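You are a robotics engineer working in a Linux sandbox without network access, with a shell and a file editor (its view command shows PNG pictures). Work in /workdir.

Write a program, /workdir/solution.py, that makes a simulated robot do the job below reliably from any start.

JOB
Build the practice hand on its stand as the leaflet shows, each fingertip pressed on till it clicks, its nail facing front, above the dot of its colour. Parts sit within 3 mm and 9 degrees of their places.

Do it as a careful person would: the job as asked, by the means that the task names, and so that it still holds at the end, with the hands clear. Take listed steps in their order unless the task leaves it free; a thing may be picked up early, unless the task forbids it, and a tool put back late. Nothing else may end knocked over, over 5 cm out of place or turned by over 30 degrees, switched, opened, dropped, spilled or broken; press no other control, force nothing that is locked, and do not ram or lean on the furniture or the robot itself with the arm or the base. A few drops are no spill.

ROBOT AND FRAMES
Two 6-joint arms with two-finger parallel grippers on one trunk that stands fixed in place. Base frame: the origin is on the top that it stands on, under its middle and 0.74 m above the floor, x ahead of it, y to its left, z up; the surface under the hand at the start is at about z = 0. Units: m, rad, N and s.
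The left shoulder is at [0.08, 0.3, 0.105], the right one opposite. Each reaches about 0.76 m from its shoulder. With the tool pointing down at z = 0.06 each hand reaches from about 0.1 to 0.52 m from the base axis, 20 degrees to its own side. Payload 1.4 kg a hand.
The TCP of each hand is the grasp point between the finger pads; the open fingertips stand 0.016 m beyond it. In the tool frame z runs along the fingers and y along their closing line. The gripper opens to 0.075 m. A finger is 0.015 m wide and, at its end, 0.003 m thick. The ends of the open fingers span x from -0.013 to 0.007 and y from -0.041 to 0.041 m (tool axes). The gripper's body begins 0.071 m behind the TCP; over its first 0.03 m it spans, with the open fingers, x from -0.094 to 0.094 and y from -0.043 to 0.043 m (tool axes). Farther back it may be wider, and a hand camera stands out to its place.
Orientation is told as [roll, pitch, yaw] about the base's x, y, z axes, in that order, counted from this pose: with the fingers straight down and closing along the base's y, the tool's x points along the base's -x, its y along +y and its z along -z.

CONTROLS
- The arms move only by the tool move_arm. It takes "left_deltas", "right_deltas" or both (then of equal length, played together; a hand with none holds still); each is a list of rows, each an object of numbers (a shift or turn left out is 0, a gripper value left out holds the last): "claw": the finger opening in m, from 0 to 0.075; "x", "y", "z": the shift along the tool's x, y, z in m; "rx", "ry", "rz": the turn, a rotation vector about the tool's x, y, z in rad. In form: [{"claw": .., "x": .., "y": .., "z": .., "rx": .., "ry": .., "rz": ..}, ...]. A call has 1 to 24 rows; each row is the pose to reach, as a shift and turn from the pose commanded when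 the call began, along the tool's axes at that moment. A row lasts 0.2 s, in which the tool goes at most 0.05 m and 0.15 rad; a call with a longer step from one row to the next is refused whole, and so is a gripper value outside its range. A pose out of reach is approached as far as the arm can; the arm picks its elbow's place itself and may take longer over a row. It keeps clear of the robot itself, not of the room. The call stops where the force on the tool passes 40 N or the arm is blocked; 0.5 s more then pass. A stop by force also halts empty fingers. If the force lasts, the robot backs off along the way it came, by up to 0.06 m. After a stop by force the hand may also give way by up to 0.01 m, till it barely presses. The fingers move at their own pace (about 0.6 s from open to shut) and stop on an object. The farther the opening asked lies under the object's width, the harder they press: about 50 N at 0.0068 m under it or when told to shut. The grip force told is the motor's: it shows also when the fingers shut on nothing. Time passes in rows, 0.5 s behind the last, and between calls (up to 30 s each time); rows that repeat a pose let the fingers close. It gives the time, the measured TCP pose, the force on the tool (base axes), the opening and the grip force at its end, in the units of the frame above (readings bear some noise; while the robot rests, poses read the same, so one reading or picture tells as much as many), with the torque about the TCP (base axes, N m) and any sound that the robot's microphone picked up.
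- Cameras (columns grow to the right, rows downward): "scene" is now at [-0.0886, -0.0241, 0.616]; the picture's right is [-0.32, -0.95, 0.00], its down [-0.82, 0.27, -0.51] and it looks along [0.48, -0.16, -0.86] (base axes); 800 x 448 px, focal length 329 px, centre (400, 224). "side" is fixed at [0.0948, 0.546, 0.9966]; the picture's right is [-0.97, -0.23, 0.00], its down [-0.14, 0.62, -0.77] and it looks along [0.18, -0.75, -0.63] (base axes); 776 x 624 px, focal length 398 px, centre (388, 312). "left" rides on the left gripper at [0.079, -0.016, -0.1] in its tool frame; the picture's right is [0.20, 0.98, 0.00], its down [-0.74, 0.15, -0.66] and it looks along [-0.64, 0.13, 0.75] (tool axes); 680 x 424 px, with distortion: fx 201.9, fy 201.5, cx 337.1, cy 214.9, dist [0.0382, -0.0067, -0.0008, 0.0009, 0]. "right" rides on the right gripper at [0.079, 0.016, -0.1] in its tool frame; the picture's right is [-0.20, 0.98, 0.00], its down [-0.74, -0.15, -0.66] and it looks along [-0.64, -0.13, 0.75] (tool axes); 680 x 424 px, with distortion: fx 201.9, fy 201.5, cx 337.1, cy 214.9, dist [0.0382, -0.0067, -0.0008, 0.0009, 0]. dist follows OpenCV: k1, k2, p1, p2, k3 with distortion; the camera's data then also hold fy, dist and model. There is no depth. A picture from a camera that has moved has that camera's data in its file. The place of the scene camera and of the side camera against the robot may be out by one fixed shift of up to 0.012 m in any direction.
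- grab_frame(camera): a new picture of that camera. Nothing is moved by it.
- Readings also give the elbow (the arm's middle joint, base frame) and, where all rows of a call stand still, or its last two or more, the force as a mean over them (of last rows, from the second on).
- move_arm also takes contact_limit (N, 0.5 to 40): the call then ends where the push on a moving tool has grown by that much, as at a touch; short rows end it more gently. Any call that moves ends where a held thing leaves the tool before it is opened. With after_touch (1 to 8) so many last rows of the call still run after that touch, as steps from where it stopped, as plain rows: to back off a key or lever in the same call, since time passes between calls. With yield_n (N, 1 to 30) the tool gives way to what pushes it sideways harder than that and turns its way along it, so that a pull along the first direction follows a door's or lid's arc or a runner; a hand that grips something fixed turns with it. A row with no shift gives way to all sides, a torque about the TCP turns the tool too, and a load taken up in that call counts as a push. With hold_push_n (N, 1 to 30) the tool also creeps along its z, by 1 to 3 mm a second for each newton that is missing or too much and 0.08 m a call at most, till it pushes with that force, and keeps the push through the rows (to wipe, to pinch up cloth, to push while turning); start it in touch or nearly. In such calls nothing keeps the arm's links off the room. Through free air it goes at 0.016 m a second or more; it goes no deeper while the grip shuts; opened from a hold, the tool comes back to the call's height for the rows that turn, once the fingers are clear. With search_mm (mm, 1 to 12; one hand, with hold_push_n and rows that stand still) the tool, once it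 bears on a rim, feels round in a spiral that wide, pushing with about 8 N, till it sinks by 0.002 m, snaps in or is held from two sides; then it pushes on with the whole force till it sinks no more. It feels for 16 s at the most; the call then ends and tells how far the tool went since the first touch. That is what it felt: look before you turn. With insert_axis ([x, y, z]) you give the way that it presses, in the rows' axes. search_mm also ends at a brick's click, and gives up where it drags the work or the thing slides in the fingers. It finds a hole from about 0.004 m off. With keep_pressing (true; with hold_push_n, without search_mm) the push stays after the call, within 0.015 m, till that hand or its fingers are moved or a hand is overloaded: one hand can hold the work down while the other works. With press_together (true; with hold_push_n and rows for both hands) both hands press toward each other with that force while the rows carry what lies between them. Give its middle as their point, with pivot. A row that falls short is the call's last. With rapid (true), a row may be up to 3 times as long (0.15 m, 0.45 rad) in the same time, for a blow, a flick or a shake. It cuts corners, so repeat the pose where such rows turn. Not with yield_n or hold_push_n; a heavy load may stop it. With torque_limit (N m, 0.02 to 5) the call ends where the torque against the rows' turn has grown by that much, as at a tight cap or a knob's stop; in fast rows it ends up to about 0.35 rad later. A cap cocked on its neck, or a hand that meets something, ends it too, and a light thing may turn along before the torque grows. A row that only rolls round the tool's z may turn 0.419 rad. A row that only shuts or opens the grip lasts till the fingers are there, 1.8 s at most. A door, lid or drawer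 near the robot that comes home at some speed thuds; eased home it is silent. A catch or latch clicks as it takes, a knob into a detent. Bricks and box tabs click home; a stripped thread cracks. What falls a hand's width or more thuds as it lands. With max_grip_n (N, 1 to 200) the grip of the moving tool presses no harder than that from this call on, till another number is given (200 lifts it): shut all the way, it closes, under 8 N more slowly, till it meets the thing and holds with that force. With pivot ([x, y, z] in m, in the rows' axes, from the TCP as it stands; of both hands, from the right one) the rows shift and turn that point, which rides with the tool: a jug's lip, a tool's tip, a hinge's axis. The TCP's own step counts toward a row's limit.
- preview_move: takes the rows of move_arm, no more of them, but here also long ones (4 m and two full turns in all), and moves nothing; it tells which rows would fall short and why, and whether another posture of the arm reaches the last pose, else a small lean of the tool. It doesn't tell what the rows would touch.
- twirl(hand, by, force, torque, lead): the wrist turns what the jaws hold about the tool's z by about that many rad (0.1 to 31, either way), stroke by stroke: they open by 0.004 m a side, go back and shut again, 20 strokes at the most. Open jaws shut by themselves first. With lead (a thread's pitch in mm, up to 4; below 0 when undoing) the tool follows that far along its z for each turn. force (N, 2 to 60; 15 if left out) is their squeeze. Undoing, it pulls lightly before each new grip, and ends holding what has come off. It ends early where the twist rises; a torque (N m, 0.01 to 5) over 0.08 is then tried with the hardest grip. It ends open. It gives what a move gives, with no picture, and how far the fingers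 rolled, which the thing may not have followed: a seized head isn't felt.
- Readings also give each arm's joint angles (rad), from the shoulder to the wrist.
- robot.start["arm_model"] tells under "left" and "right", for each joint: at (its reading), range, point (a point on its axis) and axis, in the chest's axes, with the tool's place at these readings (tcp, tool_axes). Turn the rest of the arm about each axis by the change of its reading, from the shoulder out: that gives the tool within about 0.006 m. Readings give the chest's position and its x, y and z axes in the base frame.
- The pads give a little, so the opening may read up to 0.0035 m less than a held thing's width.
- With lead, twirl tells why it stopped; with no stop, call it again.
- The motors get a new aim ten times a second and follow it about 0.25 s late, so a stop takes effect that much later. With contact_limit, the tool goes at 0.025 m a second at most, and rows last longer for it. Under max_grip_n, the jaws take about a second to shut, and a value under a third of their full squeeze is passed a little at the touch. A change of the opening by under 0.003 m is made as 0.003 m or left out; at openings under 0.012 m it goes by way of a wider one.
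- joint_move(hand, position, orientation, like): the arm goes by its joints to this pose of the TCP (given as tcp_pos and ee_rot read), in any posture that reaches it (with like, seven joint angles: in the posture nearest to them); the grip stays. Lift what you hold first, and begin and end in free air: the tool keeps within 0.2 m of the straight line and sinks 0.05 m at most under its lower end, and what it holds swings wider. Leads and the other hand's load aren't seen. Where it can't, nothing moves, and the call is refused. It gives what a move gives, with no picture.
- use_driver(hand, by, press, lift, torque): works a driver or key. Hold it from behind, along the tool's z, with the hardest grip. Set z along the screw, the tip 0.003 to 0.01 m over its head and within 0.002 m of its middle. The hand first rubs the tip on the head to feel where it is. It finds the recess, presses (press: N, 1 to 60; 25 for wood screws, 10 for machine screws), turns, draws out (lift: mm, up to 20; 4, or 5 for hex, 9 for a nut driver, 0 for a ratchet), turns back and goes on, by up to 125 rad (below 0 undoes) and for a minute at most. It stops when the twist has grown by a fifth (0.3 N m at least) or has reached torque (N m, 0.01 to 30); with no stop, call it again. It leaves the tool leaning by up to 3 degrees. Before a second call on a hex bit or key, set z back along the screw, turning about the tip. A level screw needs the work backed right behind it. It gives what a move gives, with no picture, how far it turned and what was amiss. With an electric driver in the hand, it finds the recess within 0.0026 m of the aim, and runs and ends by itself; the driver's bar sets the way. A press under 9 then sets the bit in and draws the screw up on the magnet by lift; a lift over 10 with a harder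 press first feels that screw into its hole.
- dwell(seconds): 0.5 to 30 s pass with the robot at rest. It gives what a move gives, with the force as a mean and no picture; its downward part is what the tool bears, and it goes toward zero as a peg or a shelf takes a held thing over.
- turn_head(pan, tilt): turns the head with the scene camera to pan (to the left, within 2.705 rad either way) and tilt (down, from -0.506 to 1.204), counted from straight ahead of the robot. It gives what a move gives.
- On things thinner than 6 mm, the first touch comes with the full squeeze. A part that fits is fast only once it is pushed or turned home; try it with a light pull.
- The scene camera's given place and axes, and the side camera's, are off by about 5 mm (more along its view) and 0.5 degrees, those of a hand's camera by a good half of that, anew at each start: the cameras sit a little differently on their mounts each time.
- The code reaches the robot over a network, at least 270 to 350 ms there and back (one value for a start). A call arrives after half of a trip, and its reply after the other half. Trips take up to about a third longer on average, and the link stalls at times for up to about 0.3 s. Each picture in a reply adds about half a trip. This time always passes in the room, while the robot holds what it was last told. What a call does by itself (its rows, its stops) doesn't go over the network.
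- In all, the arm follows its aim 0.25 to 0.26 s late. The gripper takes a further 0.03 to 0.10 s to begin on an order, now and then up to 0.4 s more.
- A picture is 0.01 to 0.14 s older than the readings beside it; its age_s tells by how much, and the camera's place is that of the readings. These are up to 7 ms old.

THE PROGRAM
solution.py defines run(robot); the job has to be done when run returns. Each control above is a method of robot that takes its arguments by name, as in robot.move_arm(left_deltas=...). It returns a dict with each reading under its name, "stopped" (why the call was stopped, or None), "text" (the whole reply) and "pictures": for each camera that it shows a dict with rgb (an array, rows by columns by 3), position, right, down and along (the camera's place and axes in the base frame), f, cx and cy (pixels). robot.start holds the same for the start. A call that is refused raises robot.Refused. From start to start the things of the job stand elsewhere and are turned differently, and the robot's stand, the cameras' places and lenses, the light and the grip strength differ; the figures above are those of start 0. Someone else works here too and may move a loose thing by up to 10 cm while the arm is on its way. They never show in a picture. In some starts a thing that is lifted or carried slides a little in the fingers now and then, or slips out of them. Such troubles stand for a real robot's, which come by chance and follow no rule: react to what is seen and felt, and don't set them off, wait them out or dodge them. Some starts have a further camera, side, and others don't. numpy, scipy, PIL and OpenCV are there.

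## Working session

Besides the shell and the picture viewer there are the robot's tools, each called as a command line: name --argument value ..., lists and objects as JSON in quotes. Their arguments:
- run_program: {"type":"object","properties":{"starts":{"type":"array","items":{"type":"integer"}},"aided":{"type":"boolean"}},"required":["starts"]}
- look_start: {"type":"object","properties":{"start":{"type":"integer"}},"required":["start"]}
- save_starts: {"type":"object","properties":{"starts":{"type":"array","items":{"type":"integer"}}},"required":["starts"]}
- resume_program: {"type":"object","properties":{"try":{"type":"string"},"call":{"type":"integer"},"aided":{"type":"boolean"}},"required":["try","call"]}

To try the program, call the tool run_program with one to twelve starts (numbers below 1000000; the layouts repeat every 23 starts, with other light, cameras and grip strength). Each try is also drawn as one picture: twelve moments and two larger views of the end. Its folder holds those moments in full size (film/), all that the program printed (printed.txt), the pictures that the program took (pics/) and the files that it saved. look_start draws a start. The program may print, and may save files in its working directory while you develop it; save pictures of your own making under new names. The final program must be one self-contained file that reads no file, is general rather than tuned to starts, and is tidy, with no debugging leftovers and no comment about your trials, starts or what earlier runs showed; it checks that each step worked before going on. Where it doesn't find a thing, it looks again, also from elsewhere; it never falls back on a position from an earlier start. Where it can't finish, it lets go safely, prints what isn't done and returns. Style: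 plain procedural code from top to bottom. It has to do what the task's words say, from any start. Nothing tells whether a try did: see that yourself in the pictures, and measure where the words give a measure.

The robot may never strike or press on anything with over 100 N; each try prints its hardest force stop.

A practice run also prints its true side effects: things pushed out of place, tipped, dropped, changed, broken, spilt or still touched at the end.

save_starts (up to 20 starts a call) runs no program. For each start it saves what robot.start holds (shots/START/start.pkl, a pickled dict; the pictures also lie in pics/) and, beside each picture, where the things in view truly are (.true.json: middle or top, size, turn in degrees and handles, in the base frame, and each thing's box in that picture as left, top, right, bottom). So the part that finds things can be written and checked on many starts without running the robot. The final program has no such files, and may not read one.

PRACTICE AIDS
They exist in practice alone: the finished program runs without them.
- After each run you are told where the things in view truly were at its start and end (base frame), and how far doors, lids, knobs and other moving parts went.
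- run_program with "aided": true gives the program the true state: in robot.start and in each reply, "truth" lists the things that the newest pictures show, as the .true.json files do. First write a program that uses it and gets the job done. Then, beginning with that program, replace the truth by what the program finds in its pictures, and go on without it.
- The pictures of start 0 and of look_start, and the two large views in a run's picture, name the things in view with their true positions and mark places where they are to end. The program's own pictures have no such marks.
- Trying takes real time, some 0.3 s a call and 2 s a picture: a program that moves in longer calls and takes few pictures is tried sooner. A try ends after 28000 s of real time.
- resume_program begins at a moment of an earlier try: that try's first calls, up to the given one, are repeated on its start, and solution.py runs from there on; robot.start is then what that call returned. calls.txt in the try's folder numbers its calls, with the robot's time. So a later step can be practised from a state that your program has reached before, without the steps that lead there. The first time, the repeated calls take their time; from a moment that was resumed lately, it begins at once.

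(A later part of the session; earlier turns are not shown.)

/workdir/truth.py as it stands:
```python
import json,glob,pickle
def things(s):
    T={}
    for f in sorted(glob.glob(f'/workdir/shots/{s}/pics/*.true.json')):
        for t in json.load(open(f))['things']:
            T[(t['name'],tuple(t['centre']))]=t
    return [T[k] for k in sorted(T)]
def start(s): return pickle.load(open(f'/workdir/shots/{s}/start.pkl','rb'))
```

```bash
cd /workdir; python3 - <<'E'
from truth import *
for s in [23,24,26,31,43,46,1000,50003]:
    T=things(s); d=start(s)
    print('==',s,s%23,list(d['pictures']),'R',d['right_tcp_pos'],d.get('head pan, tilt'),d['pictures']['scene']['position'],d['pictures']['scene']['f'], d['pictures']['right']['f'],d['pictures']['right']['rgb'].shape)
    for t in T:
        n=t['name']
        if n in('hand stand','finger holder','palm holder','practice hand leaflet'): 
            print('   ',n,t['centre'][:2],t.get('yaw'),end=';')
    print()
    for t in T:
        n=t['name']
        if n in('hand stand','finger holder','palm holder','practice hand leaflet','purple t-shirt'): continue
        ft=t.get('foot_top_z')
        if t.get('tilt')==0 and ft[0] in (0.004,0.016): continue
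        print('      *',t['name'],t['centre'],t.get('yaw'),t.get('tilt'),t.get('foot_top_z'))
import numpy as np
for s in range(23):
    d=start(s)
    for h in ['right']:
        p=d['pictures'][h]
        R=np.array(d['arm_model'][h]['tool_axes']).T
        t=np.array(d[h+'_tcp_pos'])
        print(s,h,p['rgb'].shape,p['f'],p['cx'],p['cy'],p.get('dist'),(R.T@(p['position']-t)).round(4),(R.T@p['along']).round(3),(R.T@p['right']).round(3), 'side',d['pictures']['side']['position'],d['pictures']['side']['f'])
E
cat > solution.py <<'E'
import time, os, sys
def run(robot):
    print(os.getcwd(), os.listdir('.'), os.path.exists('/workdir/truth.py'), os.cpu_count())
    t=time.time()
    r=robot.move_arm(right_deltas=[{'z':-0.02},{'z':-0.04}])
    print(time.time()-t, r['text'], list(r['pictures']), list(r))
    t=time.time()
    r=robot.grab_frame(camera='right')
    print(time.time()-t, r['text'], list(r['pictures']), list(r))
    t=time.time()
    r=robot.dwell(seconds=0.5)
    print(time.time()-t, r['text'], list(r['pictures']), list(r))
    t=time.time()
    r=robot.preview_move(right_deltas=[{'z':-0.02},{'z':-0.9}])
    print(time.time()-t, r['text'], list(r['pictures']), list(r))
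    t=time.time()
    r=robot.move_arm(right_deltas=[{'z':-0.02},{'z':-0.04}])
    print(time.time()-t)
    t=time.time()
    r=robot.move_arm(right_deltas=[{'z':-0.003*i} for i in range(24)])
    print(time.time()-t)
    for k,p in r['pictures'].items():
        t=time.time(); print(k,type(p),p['rgb'].shape,time.time()-t)
    try:
        r=robot.turn_head(pan=0,tilt=1.0)
        print(r['text'], list(r['pictures']))
    except robot.Refused as e: print('refused',e)
E
```

```text
== 23 0 ['scene', 'right', 'left', 'side'] R [0.1874, -0.6289, 0.1162] None [0.1743 1.3252 1.2344] 526.2 201.9 (424, 680, 3)
    finger holder [0.317, -0.504] -100.0;    hand stand [0.213, -0.192] 91.0;    palm holder [0.328, 0.108] -84.0;
      * display tier [0.102, -0.645, -0.187] -90.0 0 [-0.194, -0.18]
      * practice thumb [0.406, -0.368, 0.027] 156.0 0 [0.0, 0.053]
      * wrist piece [0.19, 0.1, 0.031] -175.0 8 [-0.002, 0.064]
== 24 1 ['scene', 'right', 'left', 'side'] R [0.3992, -0.2927, 0.123] None [-0.6415  0.731   0.646 ] 615.4 201.9 (424, 680, 3)
    finger holder [0.271, -0.22] -87.0;    hand stand [0.139, 0.06] 4.0;    palm holder [0.283, 0.289] -96.0;    practice hand leaflet [0.525, 0.14] -90.0;
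      * buffer block [0.608, -0.3, 0.023] -110.0 0 [0.01, 0.035]
      * practice thumb [0.201, -0.404, 0.01] 16.0 89 [0.0, 0.021]
== 26 3 ['scene', 'right', 'left', 'side'] R [0.1884, -0.6283, 0.1163] None [-0.947   0.6876  1.2464] 585.4 201.9 (424, 680, 3)
    finger holder [0.317, -0.499] -86.0;    hand stand [0.273, -0.211] 57.0;    palm holder [0.326, 0.111] -98.0;
      * practice thumb [0.124, -0.58, 0.01] 98.0 89 [-0.005, 0.025]
      * teal fingertip [0.282, -0.595, 0.024] -47.0 92 [0.015, 0.032]
      * yellow fingertip [0.28, -0.403, 0.024] -178.0 92 [0.015, 0.032]
== 31 8 ['scene', 'right', 'left', 'side'] R [0.3997, -0.2924, 0.1229] None [1.0413 0.3513 1.091 ] 385.3 201.9 (424, 680, 3)
    finger holder [0.156, -0.092] 135.0;    hand stand [0.319, -0.213] 123.0;    palm holder [0.615, -0.425] 152.0;    practice hand leaflet [0.303, -0.547] 141.0;
      * palm piece [0.438, -0.417, 0.016] -115.0 92 [-0.003, 0.035]
      * practice thumb [0.175, -0.234, 0.027] -86.0 0 [0.0, 0.053]
      * wrist piece [0.531, -0.332, 0.031] -29.0 8 [-0.002, 0.064]
== 43 20 ['scene', 'right', 'left', 'side'] R [0.3993, -0.2926, 0.122] None [ 1.4284 -0.392   0.9608] 457.7 201.9 (424, 680, 3)
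    finger holder [0.156, -0.092] 135.0;    hand stand [0.397, -0.264] 108.0;    palm holder [0.567, -0.465] 139.0;    practice hand leaflet [0.242, -0.549] 141.0;
      * palm piece [0.469, -0.594, 0.039] -41.0 48 [-0.008, 0.085]
      * practice thumb [0.112, 0.046, 0.027] -118.0 0 [0.0, 0.053]
== 46 0 ['scene', 'right', 'left', 'side'] R [0.1875, -0.6289, 0.1163] None [-0.6791  0.0348  0.9416] 418.7 201.9 (424, 680, 3)
    finger holder [0.317, -0.504] -100.0;    hand stand [0.213, -0.192] 91.0;    palm holder [0.328, 0.108] -84.0;    practice hand leaflet [0.575, -0.11] -90.0;
      * practice thumb [0.406, -0.368, 0.027] 156.0 0 [0.0, 0.053]
      * wrist piece [0.19, 0.1, 0.031] -175.0 8 [-0.002, 0.064]
== 1000 11 ['scene', 'right', 'left', 'side'] R [0.3993, -0.2925, 0.1239] None [-0.5383  0.8055  0.7588] 569.9 201.9 (424, 680, 3)
    finger holder [0.255, -0.225] -90.0;    hand stand [0.208, 0.058] 32.0;    palm holder [0.274, 0.299] -81.0;    practice hand leaflet [0.525, 0.14] -90.0;
      * practice thumb [0.39, -0.184, 0.027] 150.0 0 [0.0, 0.053]
      * teal fingertip [0.219, -0.317, 0.024] -82.0 92 [0.015, 0.032]
      * wrist piece [0.154, 0.179, 0.031] 4.0 8 [-0.002, 0.064]
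== 50003 1 ['scene', 'right', 'left', 'side'] R [0.3989, -0.2926, 0.1234] None [-0.2991  0.8907  0.8805] 462.9 201.9 (424, 680, 3)
    finger holder [0.271, -0.22] -87.0;    hand stand [0.139, 0.06] 4.0;    palm holder [0.283, 0.289] -96.0;    practice hand leaflet [0.525, 0.14] -90.0;
      * practice thumb [0.201, -0.404, 0.01] 16.0 89 [0.0, 0.021]
0 right (424, 680, 3) 201.9 337.1 214.9 [ 0.0382 -0.0067 -0.0008  0.0009  0.    ] [ 0.0776  0.0152 -0.1007] [-0.644 -0.133  0.753] [-0.203  0.979 -0.001] side [0.0948 0.546  0.9966] 397.5
1 right (424, 680, 3) 201.9 337.1 214.9 [ 0.0382 -0.0067 -0.0008  0.0009  0.    ] [ 0.0793  0.0149 -0.1007] [-0.643 -0.134  0.754] [-0.203  0.979  0.001] side [0.6163 0.5306 1.507 ] 372.4
2 right (424, 680, 3) 201.9 337.1 214.9 [ 0.0382 -0.0067 -0.0008  0.0009  0.    ] [ 0.0797  0.017  -0.1008] [-0.644 -0.133  0.754] [-0.202  0.979  0.   ] side [0.8706 0.0777 1.5907] 348.0
3 right (424, 680, 3) 201.9 337.1 214.9 [ 0.0382 -0.0067 -0.0008  0.0009  0.    ] [ 0.0794  0.0157 -0.1009] [-0.643 -0.133  0.754] [-0.203  0.979 -0.001] side [-0.3818  1.1727  0.9359] 857.2
4 right (424, 680, 3) 201.9 337.1 214.9 [ 0.0382 -0.0067 -0.0008  0.0009  0.    ] [ 0.0792  0.0152 -0.1008] [-0.643 -0.134  0.754] [-0.203  0.979 -0.   ] side [-0.4465  1.0615  1.2113] 702.6
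5 right (424, 680, 3) 201.9 337.1 214.9 [ 0.0382 -0.0067 -0.0008  0.0009  0.    ] [ 0.0785  0.0147 -0.1009] [-0.644 -0.134  0.753] [-0.204  0.979 -0.   ] side [0.3449 0.9759 1.104 ] 607.3
6 right (424, 680, 3) 201.9 337.1 214.9 [ 0.0382 -0.0067 -0.0008  0.0009  0.    ] [ 0.0788  0.0147 -0.1003] [-0.642 -0.135  0.755] [-0.204  0.979  0.001] side [0.0691 0.4625 1.1408] 364.1
7 right (424, 680, 3) 201.9 337.1 214.9 [ 0.0382 -0.0067 -0.0008  0.0009  0.    ] [ 0.0802  0.0166 -0.1008] [-0.644 -0.132  0.753] [-0.202  0.979 -0.001] side [ 1.7487 -0.6173  1.0604] 788.8
8 right (424, 680, 3) 201.9 337.1 214.9 [ 0.0382 -0.0067 -0.0008  0.0009  0.    ] [ 0.0796  0.0175 -0.1006] [-0.644 -0.132  0.754] [-0.201  0.98  -0.001] side [ 2.1987 -0.0841  1.5018] 857.2
9 right (424, 680, 3) 201.9 337.1 214.9 [ 0.0382 -0.0067 -0.0008  0.0009  0.    ] [ 0.0779  0.0171 -0.1007] [-0.642 -0.134  0.755] [-0.204  0.979  0.001] side [1.2207 0.0406 0.714 ] 594.8
10 right (424, 680, 3) 201.9 337.1 214.9 [ 0.0382 -0.0067 -0.0008  0.0009  0.    ] [ 0.0796  0.0174 -0.1005] [-0.643 -0.132  0.754] [-0.202  0.979 -0.   ] side [-0.3     0.8234  0.7345] 765.3
11 right (424, 680, 3) 201.9 337.1 214.9 [ 0.0382 -0.0067 -0.0008  0.0009  0.    ] [ 0.0769  0.0167 -0.1004] [-0.643 -0.133  0.754] [-0.203  0.979 -0.   ] side [0.5519 0.9281 1.5845] 485.9
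12 right (424, 680, 3) 201.9 337.1 214.9 [ 0.0382 -0.0067 -0.0008  0.0009  0.    ] [ 0.0792  0.0151 -0.1007] [-0.641 -0.134  0.756] [-0.204  0.979  0.001] side [ 1.165  -0.4031  0.6147] 584.9
13 right (424, 680, 3) 201.9 337.1 214.9 [ 0.0382 -0.0067 -0.0008  0.0009  0.    ] [ 0.0785  0.0154 -0.1005] [-0.643 -0.133  0.754] [-0.202  0.979  0.   ] side [-1.4005  0.8592  1.5461] 857.2
14 right (424, 680, 3) 201.9 337.1 214.9 [ 0.0382 -0.0067 -0.0008  0.0009  0.    ] [ 0.077   0.0162 -0.1009] [-0.644 -0.133  0.754] [-0.202  0.98   0.001] side [ 1.719  -0.3032  1.309 ] 731.2
15 right (424, 680, 3) 201.9 337.1 214.9 [ 0.0382 -0.0067 -0.0008  0.0009  0.    ] [ 0.0794  0.015  -0.1009] [-0.643 -0.134  0.754] [-0.203  0.979  0.   ] side [ 1.3295 -0.6923  0.8887] 612.2
16 right (424, 680, 3) 201.9 337.1 214.9 [ 0.0382 -0.0067 -0.0008  0.0009  0.    ] [ 0.0795  0.0164 -0.1007] [-0.643 -0.133  0.754] [-0.204  0.979 -0.001] side [ 1.6352 -0.8074  1.0762] 750.8
17 right (424, 680, 3) 201.9 337.1 214.9 [ 0.0382 -0.0067 -0.0008  0.0009  0.    ] [ 0.0794  0.0174 -0.1006] [-0.642 -0.134  0.755] [-0.204  0.979  0.   ] side [ 1.4393 -0.3934  0.8811] 666.1
18 right (424, 680, 3) 201.9 337.1 214.9 [ 0.0382 -0.0067 -0.0008  0.0009  0.    ] [ 0.078   0.0147 -0.1007] [-0.644 -0.134  0.753] [-0.203  0.979  0.001] side [ 2.2426 -0.5873  1.312 ] 857.2
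19 right (424, 680, 3) 201.9 337.1 214.9 [ 0.0382 -0.0067 -0.0008  0.0009  0.    ] [ 0.0775  0.0168 -0.1007] [-0.644 -0.133  0.754] [-0.203  0.979 -0.   ] side [-0.2663  0.2656  1.1539] 404.1
20 right (424, 680, 3) 201.9 337.1 214.9 [ 0.0382 -0.0067 -0.0008  0.0009  0.    ] [ 0.0791  0.0148 -0.1008] [-0.643 -0.134  0.754] [-0.203  0.979 -0.   ] side [1.9306 0.3851 0.9449] 801.8
21 right (424, 680, 3) 201.9 337.1 214.9 [ 0.0382 -0.0067 -0.0008  0.0009  0.    ] [ 0.0803  0.0159 -0.1008] [-0.642 -0.135  0.754] [-0.203  0.979  0.003] side [2.9459 0.1857 1.5196] 857.2
22 right (424, 680, 3) 201.9 337.1 214.9 [ 0.0382 -0.0067 -0.0008  0.0009  0.    ] [ 0.0802  0.0159 -0.1009] [-0.643 -0.133  0.754] [-0.202  0.979  0.   ] side [1.1142 0.0645 0.8656] 533.3
```

run_program --starts '[1]'

```text
start 1: the program ran to its end; ended at 6 s after 7 calls; force stops 0; side effects: none; picture: runs/004_start1/film.png
truly, at the start (base frame, m): hand stand middle [0.139, 0.06, 0.012], turned 4.0 degrees; practice little finger middle [0.321, -0.217, 0.033], turned -87.0 degrees; wrist piece middle [0.228, 0.294, 0.033], turned -96.0 degrees; palm piece middle [0.333, 0.283, 0.055], turned -96.0 degrees; practice finger middle [0.316, -0.139, 0.041], turned -87.0 degrees; practice long finger middle [0.323, -0.256, 0.047], turned -87.0 degrees; practice finger middle [0.326, -0.295, 0.041], turned -87.0 degrees; practice thumb middle [0.201, -0.404, 0.01], turned 16.0 degrees; blue fingertip middle [0.218, -0.184, 0.034], turned -87.0 degrees; teal fingertip middle [0.225, -0.301, 0.034], turned -87.0 degrees; yellow fingertip middle [0.216, -0.145, 0.034], turned -87.0 degrees; pink fingertip middle [0.223, -0.262, 0.034], turned -87.0 degrees; red fingertip middle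 [0.221, -0.223, 0.034], turned -87.0 degrees; palm holder middle [0.283, 0.289, 0.01], turned -96.0 degrees; finger holder middle [0.271, -0.22, 0.012], turned -87.0 degrees; practice hand leaflet middle [0.525, 0.14, 0.133], turned -90.0 degrees
truly, at the end (base frame, m): hand stand middle [0.139, 0.06, 0.012], turned 4.0 degrees; practice little finger middle [0.321, -0.217, 0.033], turned -87.0 degrees; wrist piece middle [0.228, 0.294, 0.033], turned -96.0 degrees; palm piece middle [0.333, 0.283, 0.055], turned -96.0 degrees; practice finger middle [0.316, -0.139, 0.041], turned -87.0 degrees; practice long finger middle [0.323, -0.256, 0.047], turned -87.0 degrees; practice finger middle [0.326, -0.295, 0.041], turned -87.0 degrees; practice thumb middle [0.201, -0.404, 0.01], turned 16.0 degrees; blue fingertip middle [0.218, -0.184, 0.034], turned -87.0 degrees; teal fingertip middle [0.225, -0.301, 0.034], turned -87.0 degrees; yellow fingertip middle [0.216, -0.145, 0.034], turned -87.0 degrees; pink fingertip middle [0.223, -0.262, 0.034], turned -87.0 degrees; red fingertip middle [0.221, -0.223, 0.034], turned -87.0 degrees; palm holder middle [0.283, 0.289, 0.01], turned -96.0 degrees; practice hand leaflet middle [0.525, 0.14, 0.133], turned -90.0 degrees; finger holder middle [0.271, -0.22, 0.012], turned -87.0 degrees
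_force: 0.1
right_joint angles: [0.01, 0.443, 0.0, 1.168, 1.51, 1.552, 0.019]
right_elbow: [0.1931, -0.2989, 0.3439]
right hand out of reach, approached as far as the arm can: row 2 (row 2: joint 4 at its end (1 is at the shoulder); short by 0.011 m and 0.0 rad)
right joints allow a turn about the tool's z of: [2.094, -2.094]
chest position: [0.0, 0.0001, 0.105]
chest axes: [[1.0, 0.0, 0.0], [0.0, 1.0, 0.0], [0.0, 0.0, 1.0]] [] ['stopped', 'text', 'clock', 'left_tcp_pos', 'left_ee_rot', 'left_wrist_force', 'left_torque', 'left_finger_gap', 'left_grasp_force', 'left_joint angles', 'left_elbow', 'right_tcp_pos', 'right_ee_rot', 'right_wrist_force', 'right_torque', 'right_finger_gap', 'right_grasp_force', 'right_joint angles', 'right_elbow', 'right hand out of reach, approached as far as the arm can', "right joints allow a turn about the tool's z of", 'chest position', 'chest axes', 'pictures']
0.7785549163818359 taken ['right'] ['stopped', 'text', 'taken', 'pictures']
0.83221435546875 clock: 2.9
left_tcp_pos: [0.3996, 0.2928, 0.1155]
left_ee_rot: [-0.018, -0.003, 0.005]
left_wrist_force: [-0.2, -0.4, 0.3]
left_mean force: [0.1, 0.03, 0.13]
left_torque: [0.03, -0.01, 0.01]
left_finger_gap: 0.0751
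left_grasp_force: 0.0
left_joint angles: [0.01, 0.433, 0.0, 1.333, 1.372, 1.553, 0.016]
left_elbow: [0.1909, 0.2991, 0.345]
right_tcp_pos: [0.3996, -0.2925, 0.1528]
right_ee_rot: [0.021, -0.014, -0.011]
right_wrist_force: [-5.5, -0.1, -2.8]
right_mean force: [-5.56, 0.18, -3.04]
right_torque: [0.0, -0.13, -0.02]
right_finger_gap: 0.0751
right_grasp_force: 0.1
right_joint angles: [0.01, 0.443, 0.0, 1.168, 1.517, 1.55, 0.019]
right_elbow: [0.1931, -0.2989, 0.3439]
chest position: [0.0, 0.0001, 0.105]
chest axes: [[1.0, 0.0, 0.0], [0.0, 1.0, 0.0], [0.0, 0.0, 1.0]] [] ['stopped', 'text', 'clock', 'left_tcp_pos', 'left_ee_rot', 'left_wrist_force', 'left_mean force', 'left_torque', 'left_finger_gap', 'left_grasp_force', 'left_joint angles', 'left_elbow', 'right_tcp_pos', 'right_ee_rot', 'right_wrist_force', 'right_mean force', 'right_torque', 'right_finger_gap', 'right_grasp_force', 'right_joint angles', 'right_elbow', 'chest position', 'chest axes', 'pictures']
0.27654147148132324 right hand would fall short: row 1, 2 (row 1: joint 4 at its end (1 is at the shoulder); short by 0.019 m and 0.0 rad; no clear posture reaches the last pose from here) [] ['stopped', 'text', 'right hand would fall short', 'pictures']
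0.6442317962646484
0.8956665992736816
refused no such method
```

```bash
cd /workdir; ls -R runs | head -40; head -30 runs/004_start1/printed.txt; tail -8 runs/004_start1/printed.txt | cut -c1-300; cat runs/004_start1/calls.txt
```

```text
runs:
004_start1

runs/004_start1:
calls.txt
film
film.png
pics
printed.txt
solution.py

runs/004_start1/film:
00_0s.png
01_0s.png
02_0s.png
03_6s.png
04_6s.png
05_6s.png
06_6s.png
07_6s.png
08_6s.png
09_6s.png
10_6s.png
11_6s.png

runs/004_start1/pics:
000_left.json
000_left.png
000_right.json
000_right.png
000_scene.json
000_scene.png
000_side.json
000_side.png
002_right.json
002_right.png
/workdir/runs/004_start1 ['.link', 'solution.py', 'printed.txt', 'pics'] True 2
0.7010579109191895 clock: 1.1
left_tcp_pos: [0.3996, 0.2928, 0.1155]
left_ee_rot: [-0.018, -0.003, 0.005]
left_wrist_force: [0.5, -0.5, -0.6]
left_torque: [-0.03, -0.01, 0.01]
left_finger_gap: 0.0751
left_grasp_force: 0.2
left_joint angles: [0.01, 0.433, 0.0, 1.333, 1.372, 1.553, 0.016]
left_elbow: [0.1909, 0.2991, 0.345]
right_tcp_pos: [0.4011, -0.2923, 0.1525]
right_ee_rot: [0.021, -0.019, -0.01]
right_wrist_force: [-5.4, -0.1, -3.3]
right_torque: [-0.01, -0.07, -0.01]
right_finger_gap: 0.0751
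right_grasp_force: 0.1
right_joint angles: [0.01, 0.443, 0.0, 1.168, 1.51, 1.552, 0.019]
right_elbow: [0.1931, -0.2989, 0.3439]
right hand out of reach, approached as far as the arm can: row 2 (row 2: joint 4 at its end (1 is at the shoulder); short by 0.011 m and 0.0 rad)
right joints allow a turn about the tool's z of: [2.094, -2.094]
chest position: [0.0, 0.0001, 0.105]
chest axes: [[1.0, 0.0, 0.0], [0.0, 1.0, 0.0], [0.0, 0.0, 1.0]] [] ['stopped', 'text', 'clock', 'left_tcp_pos', 'left_ee_rot', 'left_wrist_force', 'left_torque', 'left_finger_gap', 'left_grasp_force', 'left_joint angles', 'left_elbow', 'right_tcp_pos', 'right_ee_rot', 'right_wrist_force', 'right_torque', 'right_finger_gap', 'right_grasp_force', 'right_joint angles', 'right_elbow', 'right hand out of reach, approached as far as the arm can', "right joints allow a turn about the tool's z of", 'chest position', 'chest axes', 'pictures']
0.7785549163818359 taken ['right'] ['stopped', 'text', 'taken', 'pictures']
0.83221435546875 clock: 2.9
left_tcp_pos: [0.3996, 0.2928, 0.1155]
left_ee_rot: [-0.018, -0.003, 0.005]
left_wrist_force: [-0.2, -0.4, 0.3]
left_mean force: [0.1, 0.03, 0.13]
left_torque: [0.03, -0.01, 0.01]
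left_finger_gap: 0.0751
right_joint angles: [0.01, 0.443, 0.0, 1.168, 1.517, 1.55, 0.019]
right_elbow: [0.1931, -0.2989, 0.3439]
chest position: [0.0, 0.0001, 0.105]
chest axes: [[1.0, 0.0, 0.0], [0.0, 1.0, 0.0], [0.0, 0.0, 1.0]] [] ['stopped', 'text', 'clock', 'left_tcp_pos', 'left_ee_rot', 'left_wrist_force', 'left_mean force', 'left_torque', 'left_finger_gap', 'left_grasp_force', 'left_joint angles', 'left_elbow', 'right_tcp_pos', 'right_ee_rot', 'right_wrist
0.27654147148132324 right hand would fall short: row 1, 2 (row 1: joint 4 at its end (1 is at the shoulder); short by 0.019 m and 0.0 rad; no clear posture reaches the last pose from here) [] ['stopped', 'text', 'right hand would fall short', 'pictures']
0.6442317962646484
0.8956665992736816
refused no such method
1 1.1 s move_arm
2 1.4 s grab_frame
3 2.9 s dwell
4 3.2 s preview_move
5 4.3 s move_arm
6 5.7 s move_arm
```

View /workdir/runs/004_start1/film.png

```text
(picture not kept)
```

```bash
cd /workdir; cat > lib0.py <<'E'
import numpy as np, pickle, time, cv2
from scipy.spatial.transform import Rotation as Rot
DOWN=np.diag([-1.,1,-1])
def rv(v): return Rot.from_rotvec(v).as_matrix()
def logR(R): return Rot.from_matrix(R).as_rotvec()
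def T(R=np.eye(3),p=(0,0,0)):
    M=np.eye(4); M[:3,:3]=R; M[:3,3]=p; return M
def inv(M): return T(M[:3,:3].T,-M[:3,:3].T@M[:3,3])
def Rx(a): return rv([a,0,0])
def Ry(a): return rv([0,a,0])
def Rz(a): return rv([0,0,a])
def read_pose(r,h): return T(Rot.from_euler('xyz',r[h+'_ee_rot']).as_matrix()@DOWN,r[h+'_tcp_pos'])
SIDE={'left':1,'right':-1}
L2,L3,L4,TX,TZ=0.264,0.2522,0.0739,0.0440,0.1665
A3=0.2402
def qcan(r,h):
    q=np.array(r[h+'_joint angles'])[[0,1,3,4,5,6]]; s=-SIDE[h]
    return np.array([s*q[0],q[1],q[2],q[3],s*(q[4]-np.pi/2),s*q[5]])
LO=np.array([-2.58,-1.536,0.035,-1.536,-1.536,-2.059]);HI=np.array([2.58,2.059,3.054,1.536,1.536,2.059])
def fk(q,h):
    M=T(Rz(q[0]),[0.06,0.3*SIDE[h],0.105])@T(Ry(q[1]),[0.02,0,0])@T(Ry(q[2]),[0,0,L2])
    M=M@T(Ry(q[3]),[-L3*np.sin(A3),0,L3*np.cos(A3)])@T(Rx(q[4]),[0,0,L4])@T(Rz(q[5]))@T(p=[TX,0,TZ])
    return M
def ik(M,h):
    R=M[:3,:3]; W=M[:3,3]-R@[TX,0,TZ]-[0.06,0.3*SIDE[h],0.105]
    q0=np.arctan2(W[1],W[0]); R1=Rz(-q0)@R
    z=R1[:,2]; q4=-np.arcsin(z[1]); P=np.arctan2(z[0],z[2])%(2*np.pi)
    R2=Rx(-q4)@Ry(-P)@R1; q5=np.arctan2(R2[1,0],R2[0,0])
    r=np.hypot(W[0],W[1])-0.02-L4*np.sin(P); zz=W[2]-L4*np.cos(P)
    c=(r*r+zz*zz-L2**2-L3**2)/(2*L2*L3)
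    if abs(c)>1: return None
    e=np.arccos(c); q1=np.arctan2(r,zz)-np.arctan2(L3*np.sin(e),L2+L3*np.cos(e)); q2=e+A3
    return np.array([q0,q1,q2,P-q1-q2,q4,q5])
def ok(q,m=0.03): return q is not None and np.all(q>LO+m) and np.all(q<HI-m)
def tool(p,yaw=0,tilt=0): return T(Rz(np.radians(yaw))@Ry(-np.radians(tilt))@DOWN,p)
class Bot:
    def __init__(s,robot):
        s.r=robot; s.last=robot.start; s.log=[]; s.cmd={h:read_pose(robot.start,h) for h in SIDE}
    def rec(s,kind,h,r,**k):
        s.last=r; s.log.append(dict(kind=kind,h=h,cmd=s.cmd[h].copy(),r={a:b for a,b in r.items() if a!='pictures'},**k))
        extra=[l for l in r['text'].split('\n') if not l.startswith(('left_','right_','chest','clock','head','right joints allow','left joints allow'))]
        if extra or r['stopped']: print('   !',len(s.log),kind,r['stopped'],extra)
    def jm(s,h,M):
        r=s.r.joint_move(hand=h,position=[float(v) for v in M[:3,3]],orientation=[float(v) for v in Rot.from_matrix(M[:3,:3]@DOWN).as_euler('xyz')])
        s.cmd[h]=M.copy(); s.rec('jm',h,r); return r
    def rows(s,h,poses,claw=None,**k):
        rows=[]
        for M in poses:
            D=inv(s.cmd[h])@M
            row=dict(zip(['x','y','z','rx','ry','rz'],map(float,np.r_[D[:3,3],logR(D[:3,:3])])))
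            if claw is not None: row['claw']=claw
            rows.append(row)
        r=s.r.move_arm(**{h+'_deltas':rows},**k); s.cmd[h]=poses[-1].copy(); s.rec('mv',h,r,k=k,poses=poses); return r
    def line(s,h,M,step=0.04,astep=0.13,hold=1,**k):
        A=s.cmd[h]; d=M[:3,3]-A[:3,3]; w=logR(A[:3,:3].T@M[:3,:3])
        n=int(max(1,np.ceil(max(np.linalg.norm(d)/step,np.linalg.norm(w)/astep))))
        P=[T(A[:3,:3]@rv(w*i/n),A[:3,3]+d*i/n) for i in range(1,n+1)]+[M]*hold
        for i in range(0,len(P),24): r=s.rows(h,P[i:i+24],**k)
        return r
    def jline(s,h,M,hold=1,**k):
        a=ik(s.cmd[h],h); b=ik(M,h); n=1
        while True:
            P=[fk(a+(b-a)*i/n,h) for i in range(n+1)]
            D=[inv(P[i])@P[i+1] for i in range(n)]
            if all(np.linalg.norm(d[:3,3])<0.045 and np.linalg.norm(logR(d[:3,:3]))<0.14 for d in D): break
            n+=1
        P=P[1:]+[M]*hold
        for i in range(0,len(P),24): r=s.rows(h,P[i:i+24],**k)
        return r
    def pic(s,c,tag=''):
        r=s.r.grab_frame(camera=c); p=r['pictures'][c]
        s.log.append(dict(kind='pic',cam=c,pic=p,tag=tag,r={a:b for a,b in s.last.items() if a!='pictures'},truth=r.get('truth'),cmd={h:m.copy() for h,m in s.cmd.items()}))
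        return p
    def save(s): pickle.dump(s.log,open('log.pkl','wb'))
E
python3 - <<'E'
from lib0 import *
from truth import *
np.set_printoptions(precision=4,suppress=True)
for s in [0,1,3]:
    d=start(s)
    for h in SIDE:
        q=qcan(d,h); M=read_pose(d,h); D=inv(M)@fk(q,h)
        print(h,q,D[:3,3]*1000,logR(D[:3,:3]),ik(M,h)-q)
E
```

```text
left [-0.009   0.433   1.33    1.375   0.0178 -0.016 ] [-0.2029 -0.2189  0.2867] [-0.0001  0.0007 -0.    ] [ 0.0006 -0.0015  0.001  -0.0001  0.0001  0.0006]
right [-1.089   0.396   1.384   1.372   0.0032 -1.072 ] [-0.4331  0.1765  0.0552] [-0.0006 -0.0012 -0.0021] [-0.0008  0.0002 -0.0002  0.0001  0.0013  0.0013]
left [-0.01    0.433   1.333   1.374   0.0158 -0.016 ] [ 0.4428  0.1768 -0.0458] [-0.0002  0.0006 -0.001 ] [-0.0005  0.0012 -0.0017 -0.0002  0.0002  0.0005]
right [ 0.01    0.443   1.29    1.415  -0.0188  0.019 ] [-0.0114 -0.0481  0.2004] [ 0.0003 -0.0002 -0.001 ] [-0.0001  0.0002 -0.0011  0.0011 -0.0003  0.0009]
left [-0.009   0.433   1.333   1.375   0.0188 -0.016 ] [0.0803 0.3215 0.1972] [-0.0002  0.0017 -0.    ] [-0.0008 -0.0013  0.0008 -0.0012  0.0002 -0.0008]
right [-1.089   0.394   1.386   1.37    0.0002 -1.07  ] [ 0.1266  0.0956 -0.2812] [0.0017 0.0002 0.002 ] [-0.0002  0.0016 -0.0012  0.001  -0.001  -0.0021]
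```

```bash
cd /workdir; cat >> lib0.py <<'E'
CAM={'right':T(np.array([[-0.203,0.979,0],[-0.738,-0.153,-0.657],[-0.643,-0.133,0.754]]).T,[0.079,0.016,-0.1]),
     'left':T(np.array([[0.203,0.979,0],[-0.738,0.153,-0.657],[-0.643,0.133,0.754]]).T,[0.079,-0.016,-0.1])}
GP=np.array([[x,y,0.016] for x in(-.013,.007) for y in(-.041,.041)]+[[x,y,z] for x in(-.094,0,.11) for y in(-.06,0,.06) for z in(-.071,-.11)]+[[x,y,-0.04] for x in(-.03,.03) for y in(-.06,.06)])
def views(h,target,n,zmin,dist=(0.11,0.2),xmax=0.47,seed=0,keep=None):
    rng=np.random.default_rng(seed); C=[]
    for i in range(40000):
        R=Rz(rng.uniform(-np.pi,np.pi))@Ry(rng.uniform(-1,1))@Rx(rng.uniform(-.7,.7))@DOWN
        u=np.array([rng.uniform(-.7,.7),rng.uniform(-.75,-.3),1]); u*=rng.uniform(*dist)/np.linalg.norm(u)
        M=T(R,target-R@(CAM[h][:3,:3]@u+CAM[h][:3,3]))
        P=GP@R.T+M[:3,3]
        if P[:,2].min()<zmin or P[:,0].max()>xmax or P[:,0].min()<0.05: continue
        q=ik(M,h)
        if not ok(q,0.1) or abs(q[4])>0.9 or q[1]<-0.6: continue
        v=(M@CAM[h])[:3,3]-target; C.append((M,v/np.linalg.norm(v),q))
        if len(C)>400: break
    S=[max(C,key=lambda c:c[1][2])]
    while len(S)<n: S.append(max(C,key=lambda c:min(np.linalg.norm(c[1]-s[1]) for s in S)))
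    S.sort(key=lambda s:s[2][5])
    return [s[0] for s in S]
E
cat > solution.py <<'E'
import sys; sys.path.insert(0,'/workdir')
from lib0 import *
def run(robot):
    b=Bot(robot)
    def tour(h,name,t,n,zmin,**k):
        for i,M in enumerate(views(h,np.array(t),n,zmin,**k)):
            try: b.jm(h,M)
            except robot.Refused as e: print('refused',e); continue
            b.pic(h,name)
    b.jm('right',tool([0.2,-0.55,0.2],-60,25))
    tour('right','tips',[0.268,-0.496,0.03],9,0.12,dist=(0.11,0.16))
    tour('right','fingers',[0.367,-0.5,0.06],9,0.12,dist=(0.10,0.16),xmax=0.55)
    tour('right','stand',[0.213,-0.192,0.024],7,0.12,dist=(0.11,0.18))
    b.jm('right',tool([0.2,-0.55,0.2],-60,25))
    b.jm('left',tool([0.35,0.29,0.2],0,25))
    tour('left','palm',[0.377,0.112,0.07],9,0.14,dist=(0.12,0.18))
    tour('left','wrist',[0.19,0.1,0.04],7,0.135,dist=(0.11,0.17))
    b.save()
E
```

```text
(no output)
```

run_program --starts '[0]' --aided true

```text
start 0: the program crashed; ended at 1 s after 1 calls; force stops 0; side effects: none; picture: runs/005_start0/film.png
truly, at the start (base frame, m): hand stand middle [0.213, -0.192, 0.012], turned 91.0 degrees; practice little finger middle [0.367, -0.513, 0.033], turned -100.0 degrees; wrist piece middle [0.19, 0.1, 0.031], turned -175.0 degrees; palm piece middle [0.377, 0.112, 0.055], turned -84.0 degrees; practice finger middle [0.38, -0.436, 0.041], turned -100.0 degrees; practice long finger middle [0.36, -0.551, 0.047], turned -100.0 degrees; practice finger middle [0.353, -0.589, 0.041], turned -100.0 degrees; practice thumb middle [0.406, -0.368, 0.027], turned 156.0 degrees; blue fingertip middle [0.274, -0.457, 0.034], turned -100.0 degrees; teal fingertip middle [0.254, -0.572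, 0.034], turned -100.0 degrees; yellow fingertip middle [0.281, -0.419, 0.034], turned -100.0 degrees; pink fingertip middle [0.261, -0.534, 0.034], turned -100.0 degrees; red fingertip middle [0.268, -0.496, 0.034], turned -100.0 degrees; finger holder middle [0.317, -0.504, 0.012], turned -100.0 degrees; palm holder middle [0.328, 0.108, 0.01], turned -84.0 degrees; purple t-shirt middle [0.449, -0.806, 0.046], its own corners (two of the hem, then the upper outer ends) [[0.547, -0.849, 0.002], [0.515, -0.83, 0.002], [0.545, -0.767, 0.031], [0.544, -0.78, 0.004]], the middle of its top edge [0.39, -0.785, 0.079], 12% lying open
truly, at the end (base frame, m): hand stand middle [0.213, -0.192, 0.012], turned 91.0 degrees; practice little finger middle [0.367, -0.513, 0.033], turned -100.0 degrees; wrist piece middle [0.19, 0.1, 0.031], turned -175.0 degrees; palm piece middle [0.377, 0.112, 0.055], turned -84.0 degrees; practice finger middle [0.38, -0.436, 0.041], turned -100.0 degrees; practice long finger middle [0.36, -0.551, 0.047], turned -100.0 degrees; practice finger middle [0.353, -0.589, 0.041], turned -100.0 degrees; practice thumb middle [0.406, -0.368, 0.027], turned 156.0 degrees; blue fingertip middle [0.274, -0.457, 0.034], turned -100.0 degrees; teal fingertip middle [0.254, -0.572, 0.034], turned -100.0 degrees; yellow fingertip middle [0.281, -0.419, 0.034], turned -100.0 degrees; pink fingertip middle [0.261, -0.534, 0.034], turned -100.0 degrees; red fingertip middle [0.268, -0.496, 0.034], turned -100.0 degrees; palm holder middle [0.328, 0.108, 0.01], turned -84.0 degrees; finger holder middle [0.317, -0.504, 0.012], turned -100.0 degrees; purple t-shirt middle [0.449, -0.806, 0.046], its own corners (two of the hem, then the upper outer ends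) [[0.547, -0.849, 0.002], [0.515, -0.83, 0.002], [0.545, -0.767, 0.031], [0.544, -0.78, 0.004]], the middle of its top edge [0.39, -0.785, 0.079], 12% lying open
Traceback (most recent call last):
  File "solution.py", line 11, in run
    tour('right','tips',[0.268,-0.496,0.03],9,0.12,dist=(0.11,0.16))
    ~~~~^^^^^^^^^^^^^^^^^^^^^^^^^^^^^^^^^^^^^^^^^^^^^^^^^^^^^^^^^^^^
  File "solution.py", line 6, in tour
    for i,M in enumerate(views(h,np.array(t),n,zmin,**k)):
                         ~~~~~^^^^^^^^^^^^^^^^^^^^^^^^^^
  File "/workdir/lib0.py", line 90, in views
    S=[max(C,key=lambda c:c[1][2])]
       ~~~^^^^^^^^^^^^^^^^^^^^^^^^
ValueError: max() iterable argument is empty
```

```bash
cd /workdir; cat >> lib0.py <<'E'
def _grip_pts():
    P=[]
    for z in np.arange(0.016,-0.075,-0.012):
        w=(0.016-z)/0.087
        for x in(-.013-0.03*w,0,.007+0.01*w):
            for y in(.037,.041+0.02*w): P+=[[x,y,z],[x,-y,z]]
    for x in np.arange(-.094,.11,.015):
        for y in np.arange(-.05,.051,.02): P+=[[x,y,-.071],[x,y,-.12]]
    return np.array(P)
GP=_grip_pts()
def clear(P,things):
    d=P[:,2].min()
    for t in things:
        if 'size' not in t: continue
        L=(P-t['centre'])@Rz(np.radians(t['yaw']))
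        sz=np.array(t['size'])/2
        if t['tilt']>20: sz[:]=sz.max()
        d=min(d,np.linalg.norm(np.maximum(abs(L)-sz,0),axis=1).min())
    return d
def views(h,target,n,things,dist=(0.11,0.2),seed=0,gap=0.025):
    rng=np.random.default_rng(seed); C=[]
    for i in range(30000):
        R=Rz(rng.uniform(-np.pi,np.pi))@Ry(rng.uniform(-1,1))@Rx(rng.uniform(-.8,.8))@DOWN
        u=np.array([rng.uniform(-.9,.9),rng.uniform(-.8,-.25),1]); u*=rng.uniform(*dist)/np.linalg.norm(u)
        M=T(R,target-R@(CAM[h][:3,:3]@u+CAM[h][:3,3]))
        P=GP@R.T+M[:3,3]
        if P[:,2].min()<0.04 or P[:,0].min()<0.08 or clear(P,things)<gap: continue
        q=ik(M,h)
        if not ok(q,0.1) or abs(q[4])>0.9 or q[1]<-0.6: continue
        v=(M@CAM[h])[:3,3]-target; C.append((M,v/np.linalg.norm(v),q))
        if len(C)>300: break
    print('cands',len(C))
    S=[max(C,key=lambda c:c[1][2])]
    while len(S)<n: S.append(max(C,key=lambda c:min(np.linalg.norm(c[1]-s[1]) for s in S)))
    S.sort(key=lambda s:s[2][5])
    return [s[0] for s in S]
def lifted(M,h,z=0.19):
    for dz in np.arange(max(0,z-M[2,3]),-0.001,-0.01):
        N=T(M[:3,:3],M[:3,3]+[0,0,dz])
        if ok(ik(N,h)): return N
    return M
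E
cat > mkviews.py <<'E'
from lib0 import *
from truth import *
th=things(0)+[dict(centre=[0.575,-0.11,0.133],size=[0.42,0.193,0.265],yaw=-90,tilt=0),dict(centre=[0.449,-0.806,0.07],size=[0.2,0.22,0.14],yaw=0,tilt=0)]
V=[]
for h,name,t,n,d in [('right','tips',[0.268,-0.496,0.03],8,(.11,.15)),('right','fingers',[0.367,-0.5,0.055],8,(.11,.15)),('right','stand',[0.213,-0.192,0.024],6,(.13,.18)),('left','palm',[0.377,0.112,0.065],9,(.12,.16)),('left','wrist',[0.19,0.1,0.035],7,(.10,.14))]:
    for M in views(h,np.array(t),n,th,d):
        U=lifted(M,h); V.append((h,name,M,U)); print(name,M[:3,3].round(3),U[2,3].round(3),ik(M,h).round(2))
pickle.dump(V,open('views0.pkl','wb'))
E
python3 mkviews.py | cut -c1-120
cat > solution.py <<'E'
import sys; sys.path.insert(0,'/workdir')
from lib0 import *
def run(robot):
    b=Bot(robot)
    prev=None
    for h,name,M,U in pickle.load(open('/workdir/views0.pkl','rb')):
        if h!=prev:
            if prev: b.jline(prev,tool([0.2,-0.55,0.2],-60,25))
            b.jm(h,tool([0.2,-0.55,0.2],-60,25) if h=='right' else tool([0.35,0.29,0.2],0,25))
        prev=h
        b.jline(h,U); b.line(h,M,hold=2)
        b.pic(h,name)
        b.line(h,U)
    b.save()
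E
```

```text
cands 301
tips [ 0.331 -0.492  0.116] 0.19 [-0.81 -0.29  2.31  0.56 -0.63 -1.81]
tips [ 0.285 -0.423  0.078] 0.1 [-0.38  0.17  1.84  1.38 -0.07 -1.66]
tips [ 0.302 -0.582  0.093] 0.19 [-1.07  0.11  1.94  0.69 -0.7  -1.09]
tips [ 0.296 -0.532  0.109] 0.19 [-0.81 -0.16  2.1   0.63 -0.24 -0.72]
tips [ 0.286 -0.484  0.087] 0.19 [-0.95 -0.46  2.56  0.23 -0.61 -0.57]
tips [ 0.275 -0.541  0.09 ] 0.19 [-0.66 -0.01  2.02  0.71  0.37  0.1 ]
tips [ 0.239 -0.499  0.101] 0.19 [-0.46 -0.06  2.08  1.09  0.86  1.38]
tips [ 0.269 -0.56   0.114] 0.19 [-0.62 -0.06  2.05  0.84  0.8   1.58]
cands 301
fingers [ 0.416 -0.519  0.111] 0.14 [-0.72  0.53  1.24  1.35 -0.69 -1.6 ]
fingers [ 0.451 -0.506  0.074] 0.1 [-0.4   0.69  1.09  1.35 -0.03 -1.53]
fingers [ 0.348 -0.458  0.096] 0.19 [-0.67 -0.29  2.37  0.41 -0.58 -1.4 ]
fingers [ 0.428 -0.554  0.094] 0.13 [-0.36  0.8   0.98  1.32  0.56 -0.57]
fingers [ 0.42  -0.48   0.112] 0.19 [-0.43  0.09  1.87  0.56 -0.03 -0.49]
fingers [ 0.429 -0.462  0.107] 0.19 [-0.25 -0.08  2.3  -0.08  0.37 -0.12]
fingers [ 0.424 -0.503  0.112] 0.19 [-0.56  0.21  1.71  0.69  0.    0.49]
fingers [ 0.446 -0.522  0.071] 0.15 [-0.47  0.62  1.22  1.1   0.34  0.83]
cands 301
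stand [ 0.274 -0.138  0.071] 0.09 [ 0.54  0.23  1.8   1.41 -0.42 -1.87]
stand [ 0.281 -0.218  0.071] 0.19 [-0.02 -0.44  2.5   0.67 -0.75 -1.  ]
stand [ 0.262 -0.125  0.108] 0.18 [ 0.33  0.17  1.86  1.2  -0.66 -0.04]
stand [ 0.227 -0.246  0.074] 0.19 [ 0.31 -0.57  2.43  0.91 -0.01 -0.01]
stand [ 0.266 -0.094  0.075] 0.19 [ 1.   -0.    2.05  0.93  0.6   1.16]
stand [ 0.285 -0.201  0.068] 0.12 [0.4  0.09 1.96 1.27 0.24 1.57]
cands 272
palm [0.35  0.157 0.144] 0.19 [-0.61  0.06  1.7   1.3  -0.54 -1.87]
palm [0.405 0.062 0.132] 0.19 [-0.86  0.11  1.94  0.32 -0.78 -0.39]
palm [0.39  0.074 0.164] 0.19 [-0.39 -0.05  1.97  0.39  0.44 -0.34]
palm [0.429 0.2   0.085] 0.11 [-0.18  0.65  1.14  1.38  0.17 -0.12]
palm [0.316 0.095 0.128] 0.19 [-0.61 -0.52  2.56  0.05  0.3   0.69]
palm [0.47  0.141 0.091] 0.19 [-0.13  0.55  1.38  0.98  0.87  0.86]
palm [0.353 0.114 0.135] 0.19 [-0.28 -0.2   2.21  0.49  0.85  1.28]
palm [0.307 0.139 0.092] 0.17 [-0.97  0.1   2.    1.16 -0.47  1.77]
palm [0.339 0.041 0.108] 0.19 [-0.86  0.14  1.79  0.98 -0.02  1.94]
cands 301
wrist [0.279 0.123 0.083] 0.11 [-0.83  0.2   1.79  1.38 -0.5  -1.84]
wrist [0.243 0.025 0.077] 0.19 [-1.28  0.22  1.87  0.98 -0.84 -1.1 ]
wrist [0.241 0.074 0.116] 0.19 [-1.03 -0.56  2.48  0.4  -0.44 -0.9 ]
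wrist [0.214 0.055 0.105] 0.19 [-0.78 -0.53  2.54  0.24  0.36 -0.16]
wrist [0.172 0.019 0.073] 0.13 [-1.08  0.38  1.61  1.27  0.32  0.48]
wrist [0.24  0.101 0.105] 0.19 [-0.51 -0.52  2.5   0.44  0.67  0.53]
wrist [0.199 0.045 0.115] 0.19 [-0.75 -0.21  2.17  0.94  0.81  1.77]
```

```bash
cd /workdir; cat >> mkviews.py <<'E'
def path_clear(a,b,h):
    return min(clear(GP@M[:3,:3].T+M[:3,3],th) for M in [fk(a+(b-a)*t,h) for t in np.linspace(0,1,25)])
rng=np.random.default_rng(0)
W=[];prev=None
for h,name,M,U in V+[('left','end',None,None)]:
    if h!=prev or M is None:
        if prev: M2=tool([0.2,-0.55,0.2],-60,25) if prev=='right' else tool([0.35,0.29,0.2],0,25); todo=[(prev,None,M2)]
        else: todo=[]
        if M is not None: todo+=[(h,'jm',tool([0.2,-0.55,0.2],-60,25) if h=='right' else tool([0.35,0.29,0.2],0,25))]
    else: todo=[]
    if M is not None: todo+=[(h,name,M)]
    prev=h
    for hh,nm,X in todo:
        b=ik(X,hh)
        if nm!='jm':
            if path_clear(a,b,hh)<0.02:
                for k in range(3000):
                    d=np.array([0,-1,0,-1,0,0])*rng.uniform(0,.5,6)+rng.normal(0,0.1,6)
                    v1,v2=a+d,b+d
                    if ok(v1) and ok(v2) and min(v1[1],v2[1])>-0.9 and min(path_clear(a,v1,hh),path_clear(v1,v2,hh),path_clear(v2,b,hh))>0.02: break
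                else: print('fail')
                W+=[(hh,None,fk(v1,hh)),(hh,None,fk(v2,hh))]
        W.append((hh,nm,X)); a=b
pickle.dump(W,open('views0.pkl','wb')); print(len(W))
E
python3 mkviews.py | tail -3
cat > solution.py <<'E'
import sys; sys.path.insert(0,'/workdir')
from lib0 import *
def run(robot):
    b=Bot(robot)
    for h,name,M in pickle.load(open('/workdir/views0.pkl','rb')):
        if name=='jm': b.jm(h,M); continue
        b.jline(h,M,hold=2)
        if name: b.pic(h,name)
    b.save()
E
```

```text
wrist [0.24  0.101 0.105] 0.19 [-0.51 -0.52  2.5   0.44  0.67  0.53]
wrist [0.199 0.045 0.115] 0.19 [-0.75 -0.21  2.17  0.94  0.81  1.77]
80
```

run_program --starts '[0]' --aided true

```text
start 0: the program ran to its end; ended at 232 s after 121 calls; force stops 0; side effects: none; picture: runs/006_start0/film.png
truly, at the start (base frame, m): hand stand middle [0.213, -0.192, 0.012], turned 91.0 degrees; practice little finger middle [0.367, -0.513, 0.033], turned -100.0 degrees; wrist piece middle [0.19, 0.1, 0.031], turned -175.0 degrees; palm piece middle [0.377, 0.112, 0.055], turned -84.0 degrees; practice finger middle [0.38, -0.436, 0.041], turned -100.0 degrees; practice long finger middle [0.36, -0.551, 0.047], turned -100.0 degrees; practice finger middle [0.353, -0.589, 0.041], turned -100.0 degrees; practice thumb middle [0.406, -0.368, 0.027], turned 156.0 degrees; blue fingertip middle [0.274, -0.457, 0.034], turned -100.0 degrees; teal fingertip middle [0.254, -0.572, 0.034], turned -100.0 degrees; yellow fingertip middle [0.281, -0.419, 0.034], turned -100.0 degrees; pink fingertip middle [0.261, -0.534, 0.034], turned -100.0 degrees; red fingertip middle [0.268, -0.496, 0.034], turned -100.0 degrees; finger holder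 middle [0.317, -0.504, 0.012], turned -100.0 degrees; palm holder middle [0.328, 0.108, 0.01], turned -84.0 degrees; purple t-shirt middle [0.449, -0.806, 0.046], its own corners (two of the hem, then the upper outer ends) [[0.547, -0.849, 0.002], [0.515, -0.83, 0.002], [0.545, -0.767, 0.031], [0.544, -0.78, 0.004]], the middle of its top edge [0.39, -0.785, 0.079], 12% lying open
truly, at the end (base frame, m): hand stand middle [0.213, -0.192, 0.012], turned 91.0 degrees; practice little finger middle [0.367, -0.513, 0.033], turned -100.0 degrees; wrist piece middle [0.19, 0.1, 0.031], turned -175.0 degrees; palm piece middle [0.377, 0.112, 0.055], turned -84.0 degrees; practice finger middle [0.38, -0.436, 0.041], turned -100.0 degrees; practice long finger middle [0.36, -0.551, 0.047], turned -100.0 degrees; practice finger middle [0.353, -0.589, 0.041], turned -100.0 degrees; practice thumb middle [0.406, -0.368, 0.027], turned 156.0 degrees; blue fingertip middle [0.274, -0.457, 0.034], turned -100.0 degrees; teal fingertip middle [0.254, -0.572, 0.034], turned -100.0 degrees; yellow fingertip middle [0.281, -0.419, 0.034], turned -100.0 degrees; pink fingertip middle [0.261, -0.534, 0.034], turned -100.0 degrees; red fingertip middle [0.268, -0.496, 0.034], turned -100.0 degrees; finger holder middle [0.317, -0.504, 0.012], turned -100.0 degrees; palm holder middle [0.328, 0.108, 0.01], turned -84.0 degrees; purple t-shirt middle [0.449, -0.806, 0.046], its own corners (two of the hem, then the upper outer ends) [[0.547, -0.849, 0.002], [0.515, -0.83, 0.002], [0.545, -0.767, 0.031], [0.544, -0.78, 0.004]], the middle of its top edge [0.39, -0.785, 0.079], 12% lying open
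   ! 60 mv None ["right hand out of reach, approached as far as the arm can: row 6 (row 6: the arm would meet the robot's body; short by 0.01 m and 0.052 rad)"]
```

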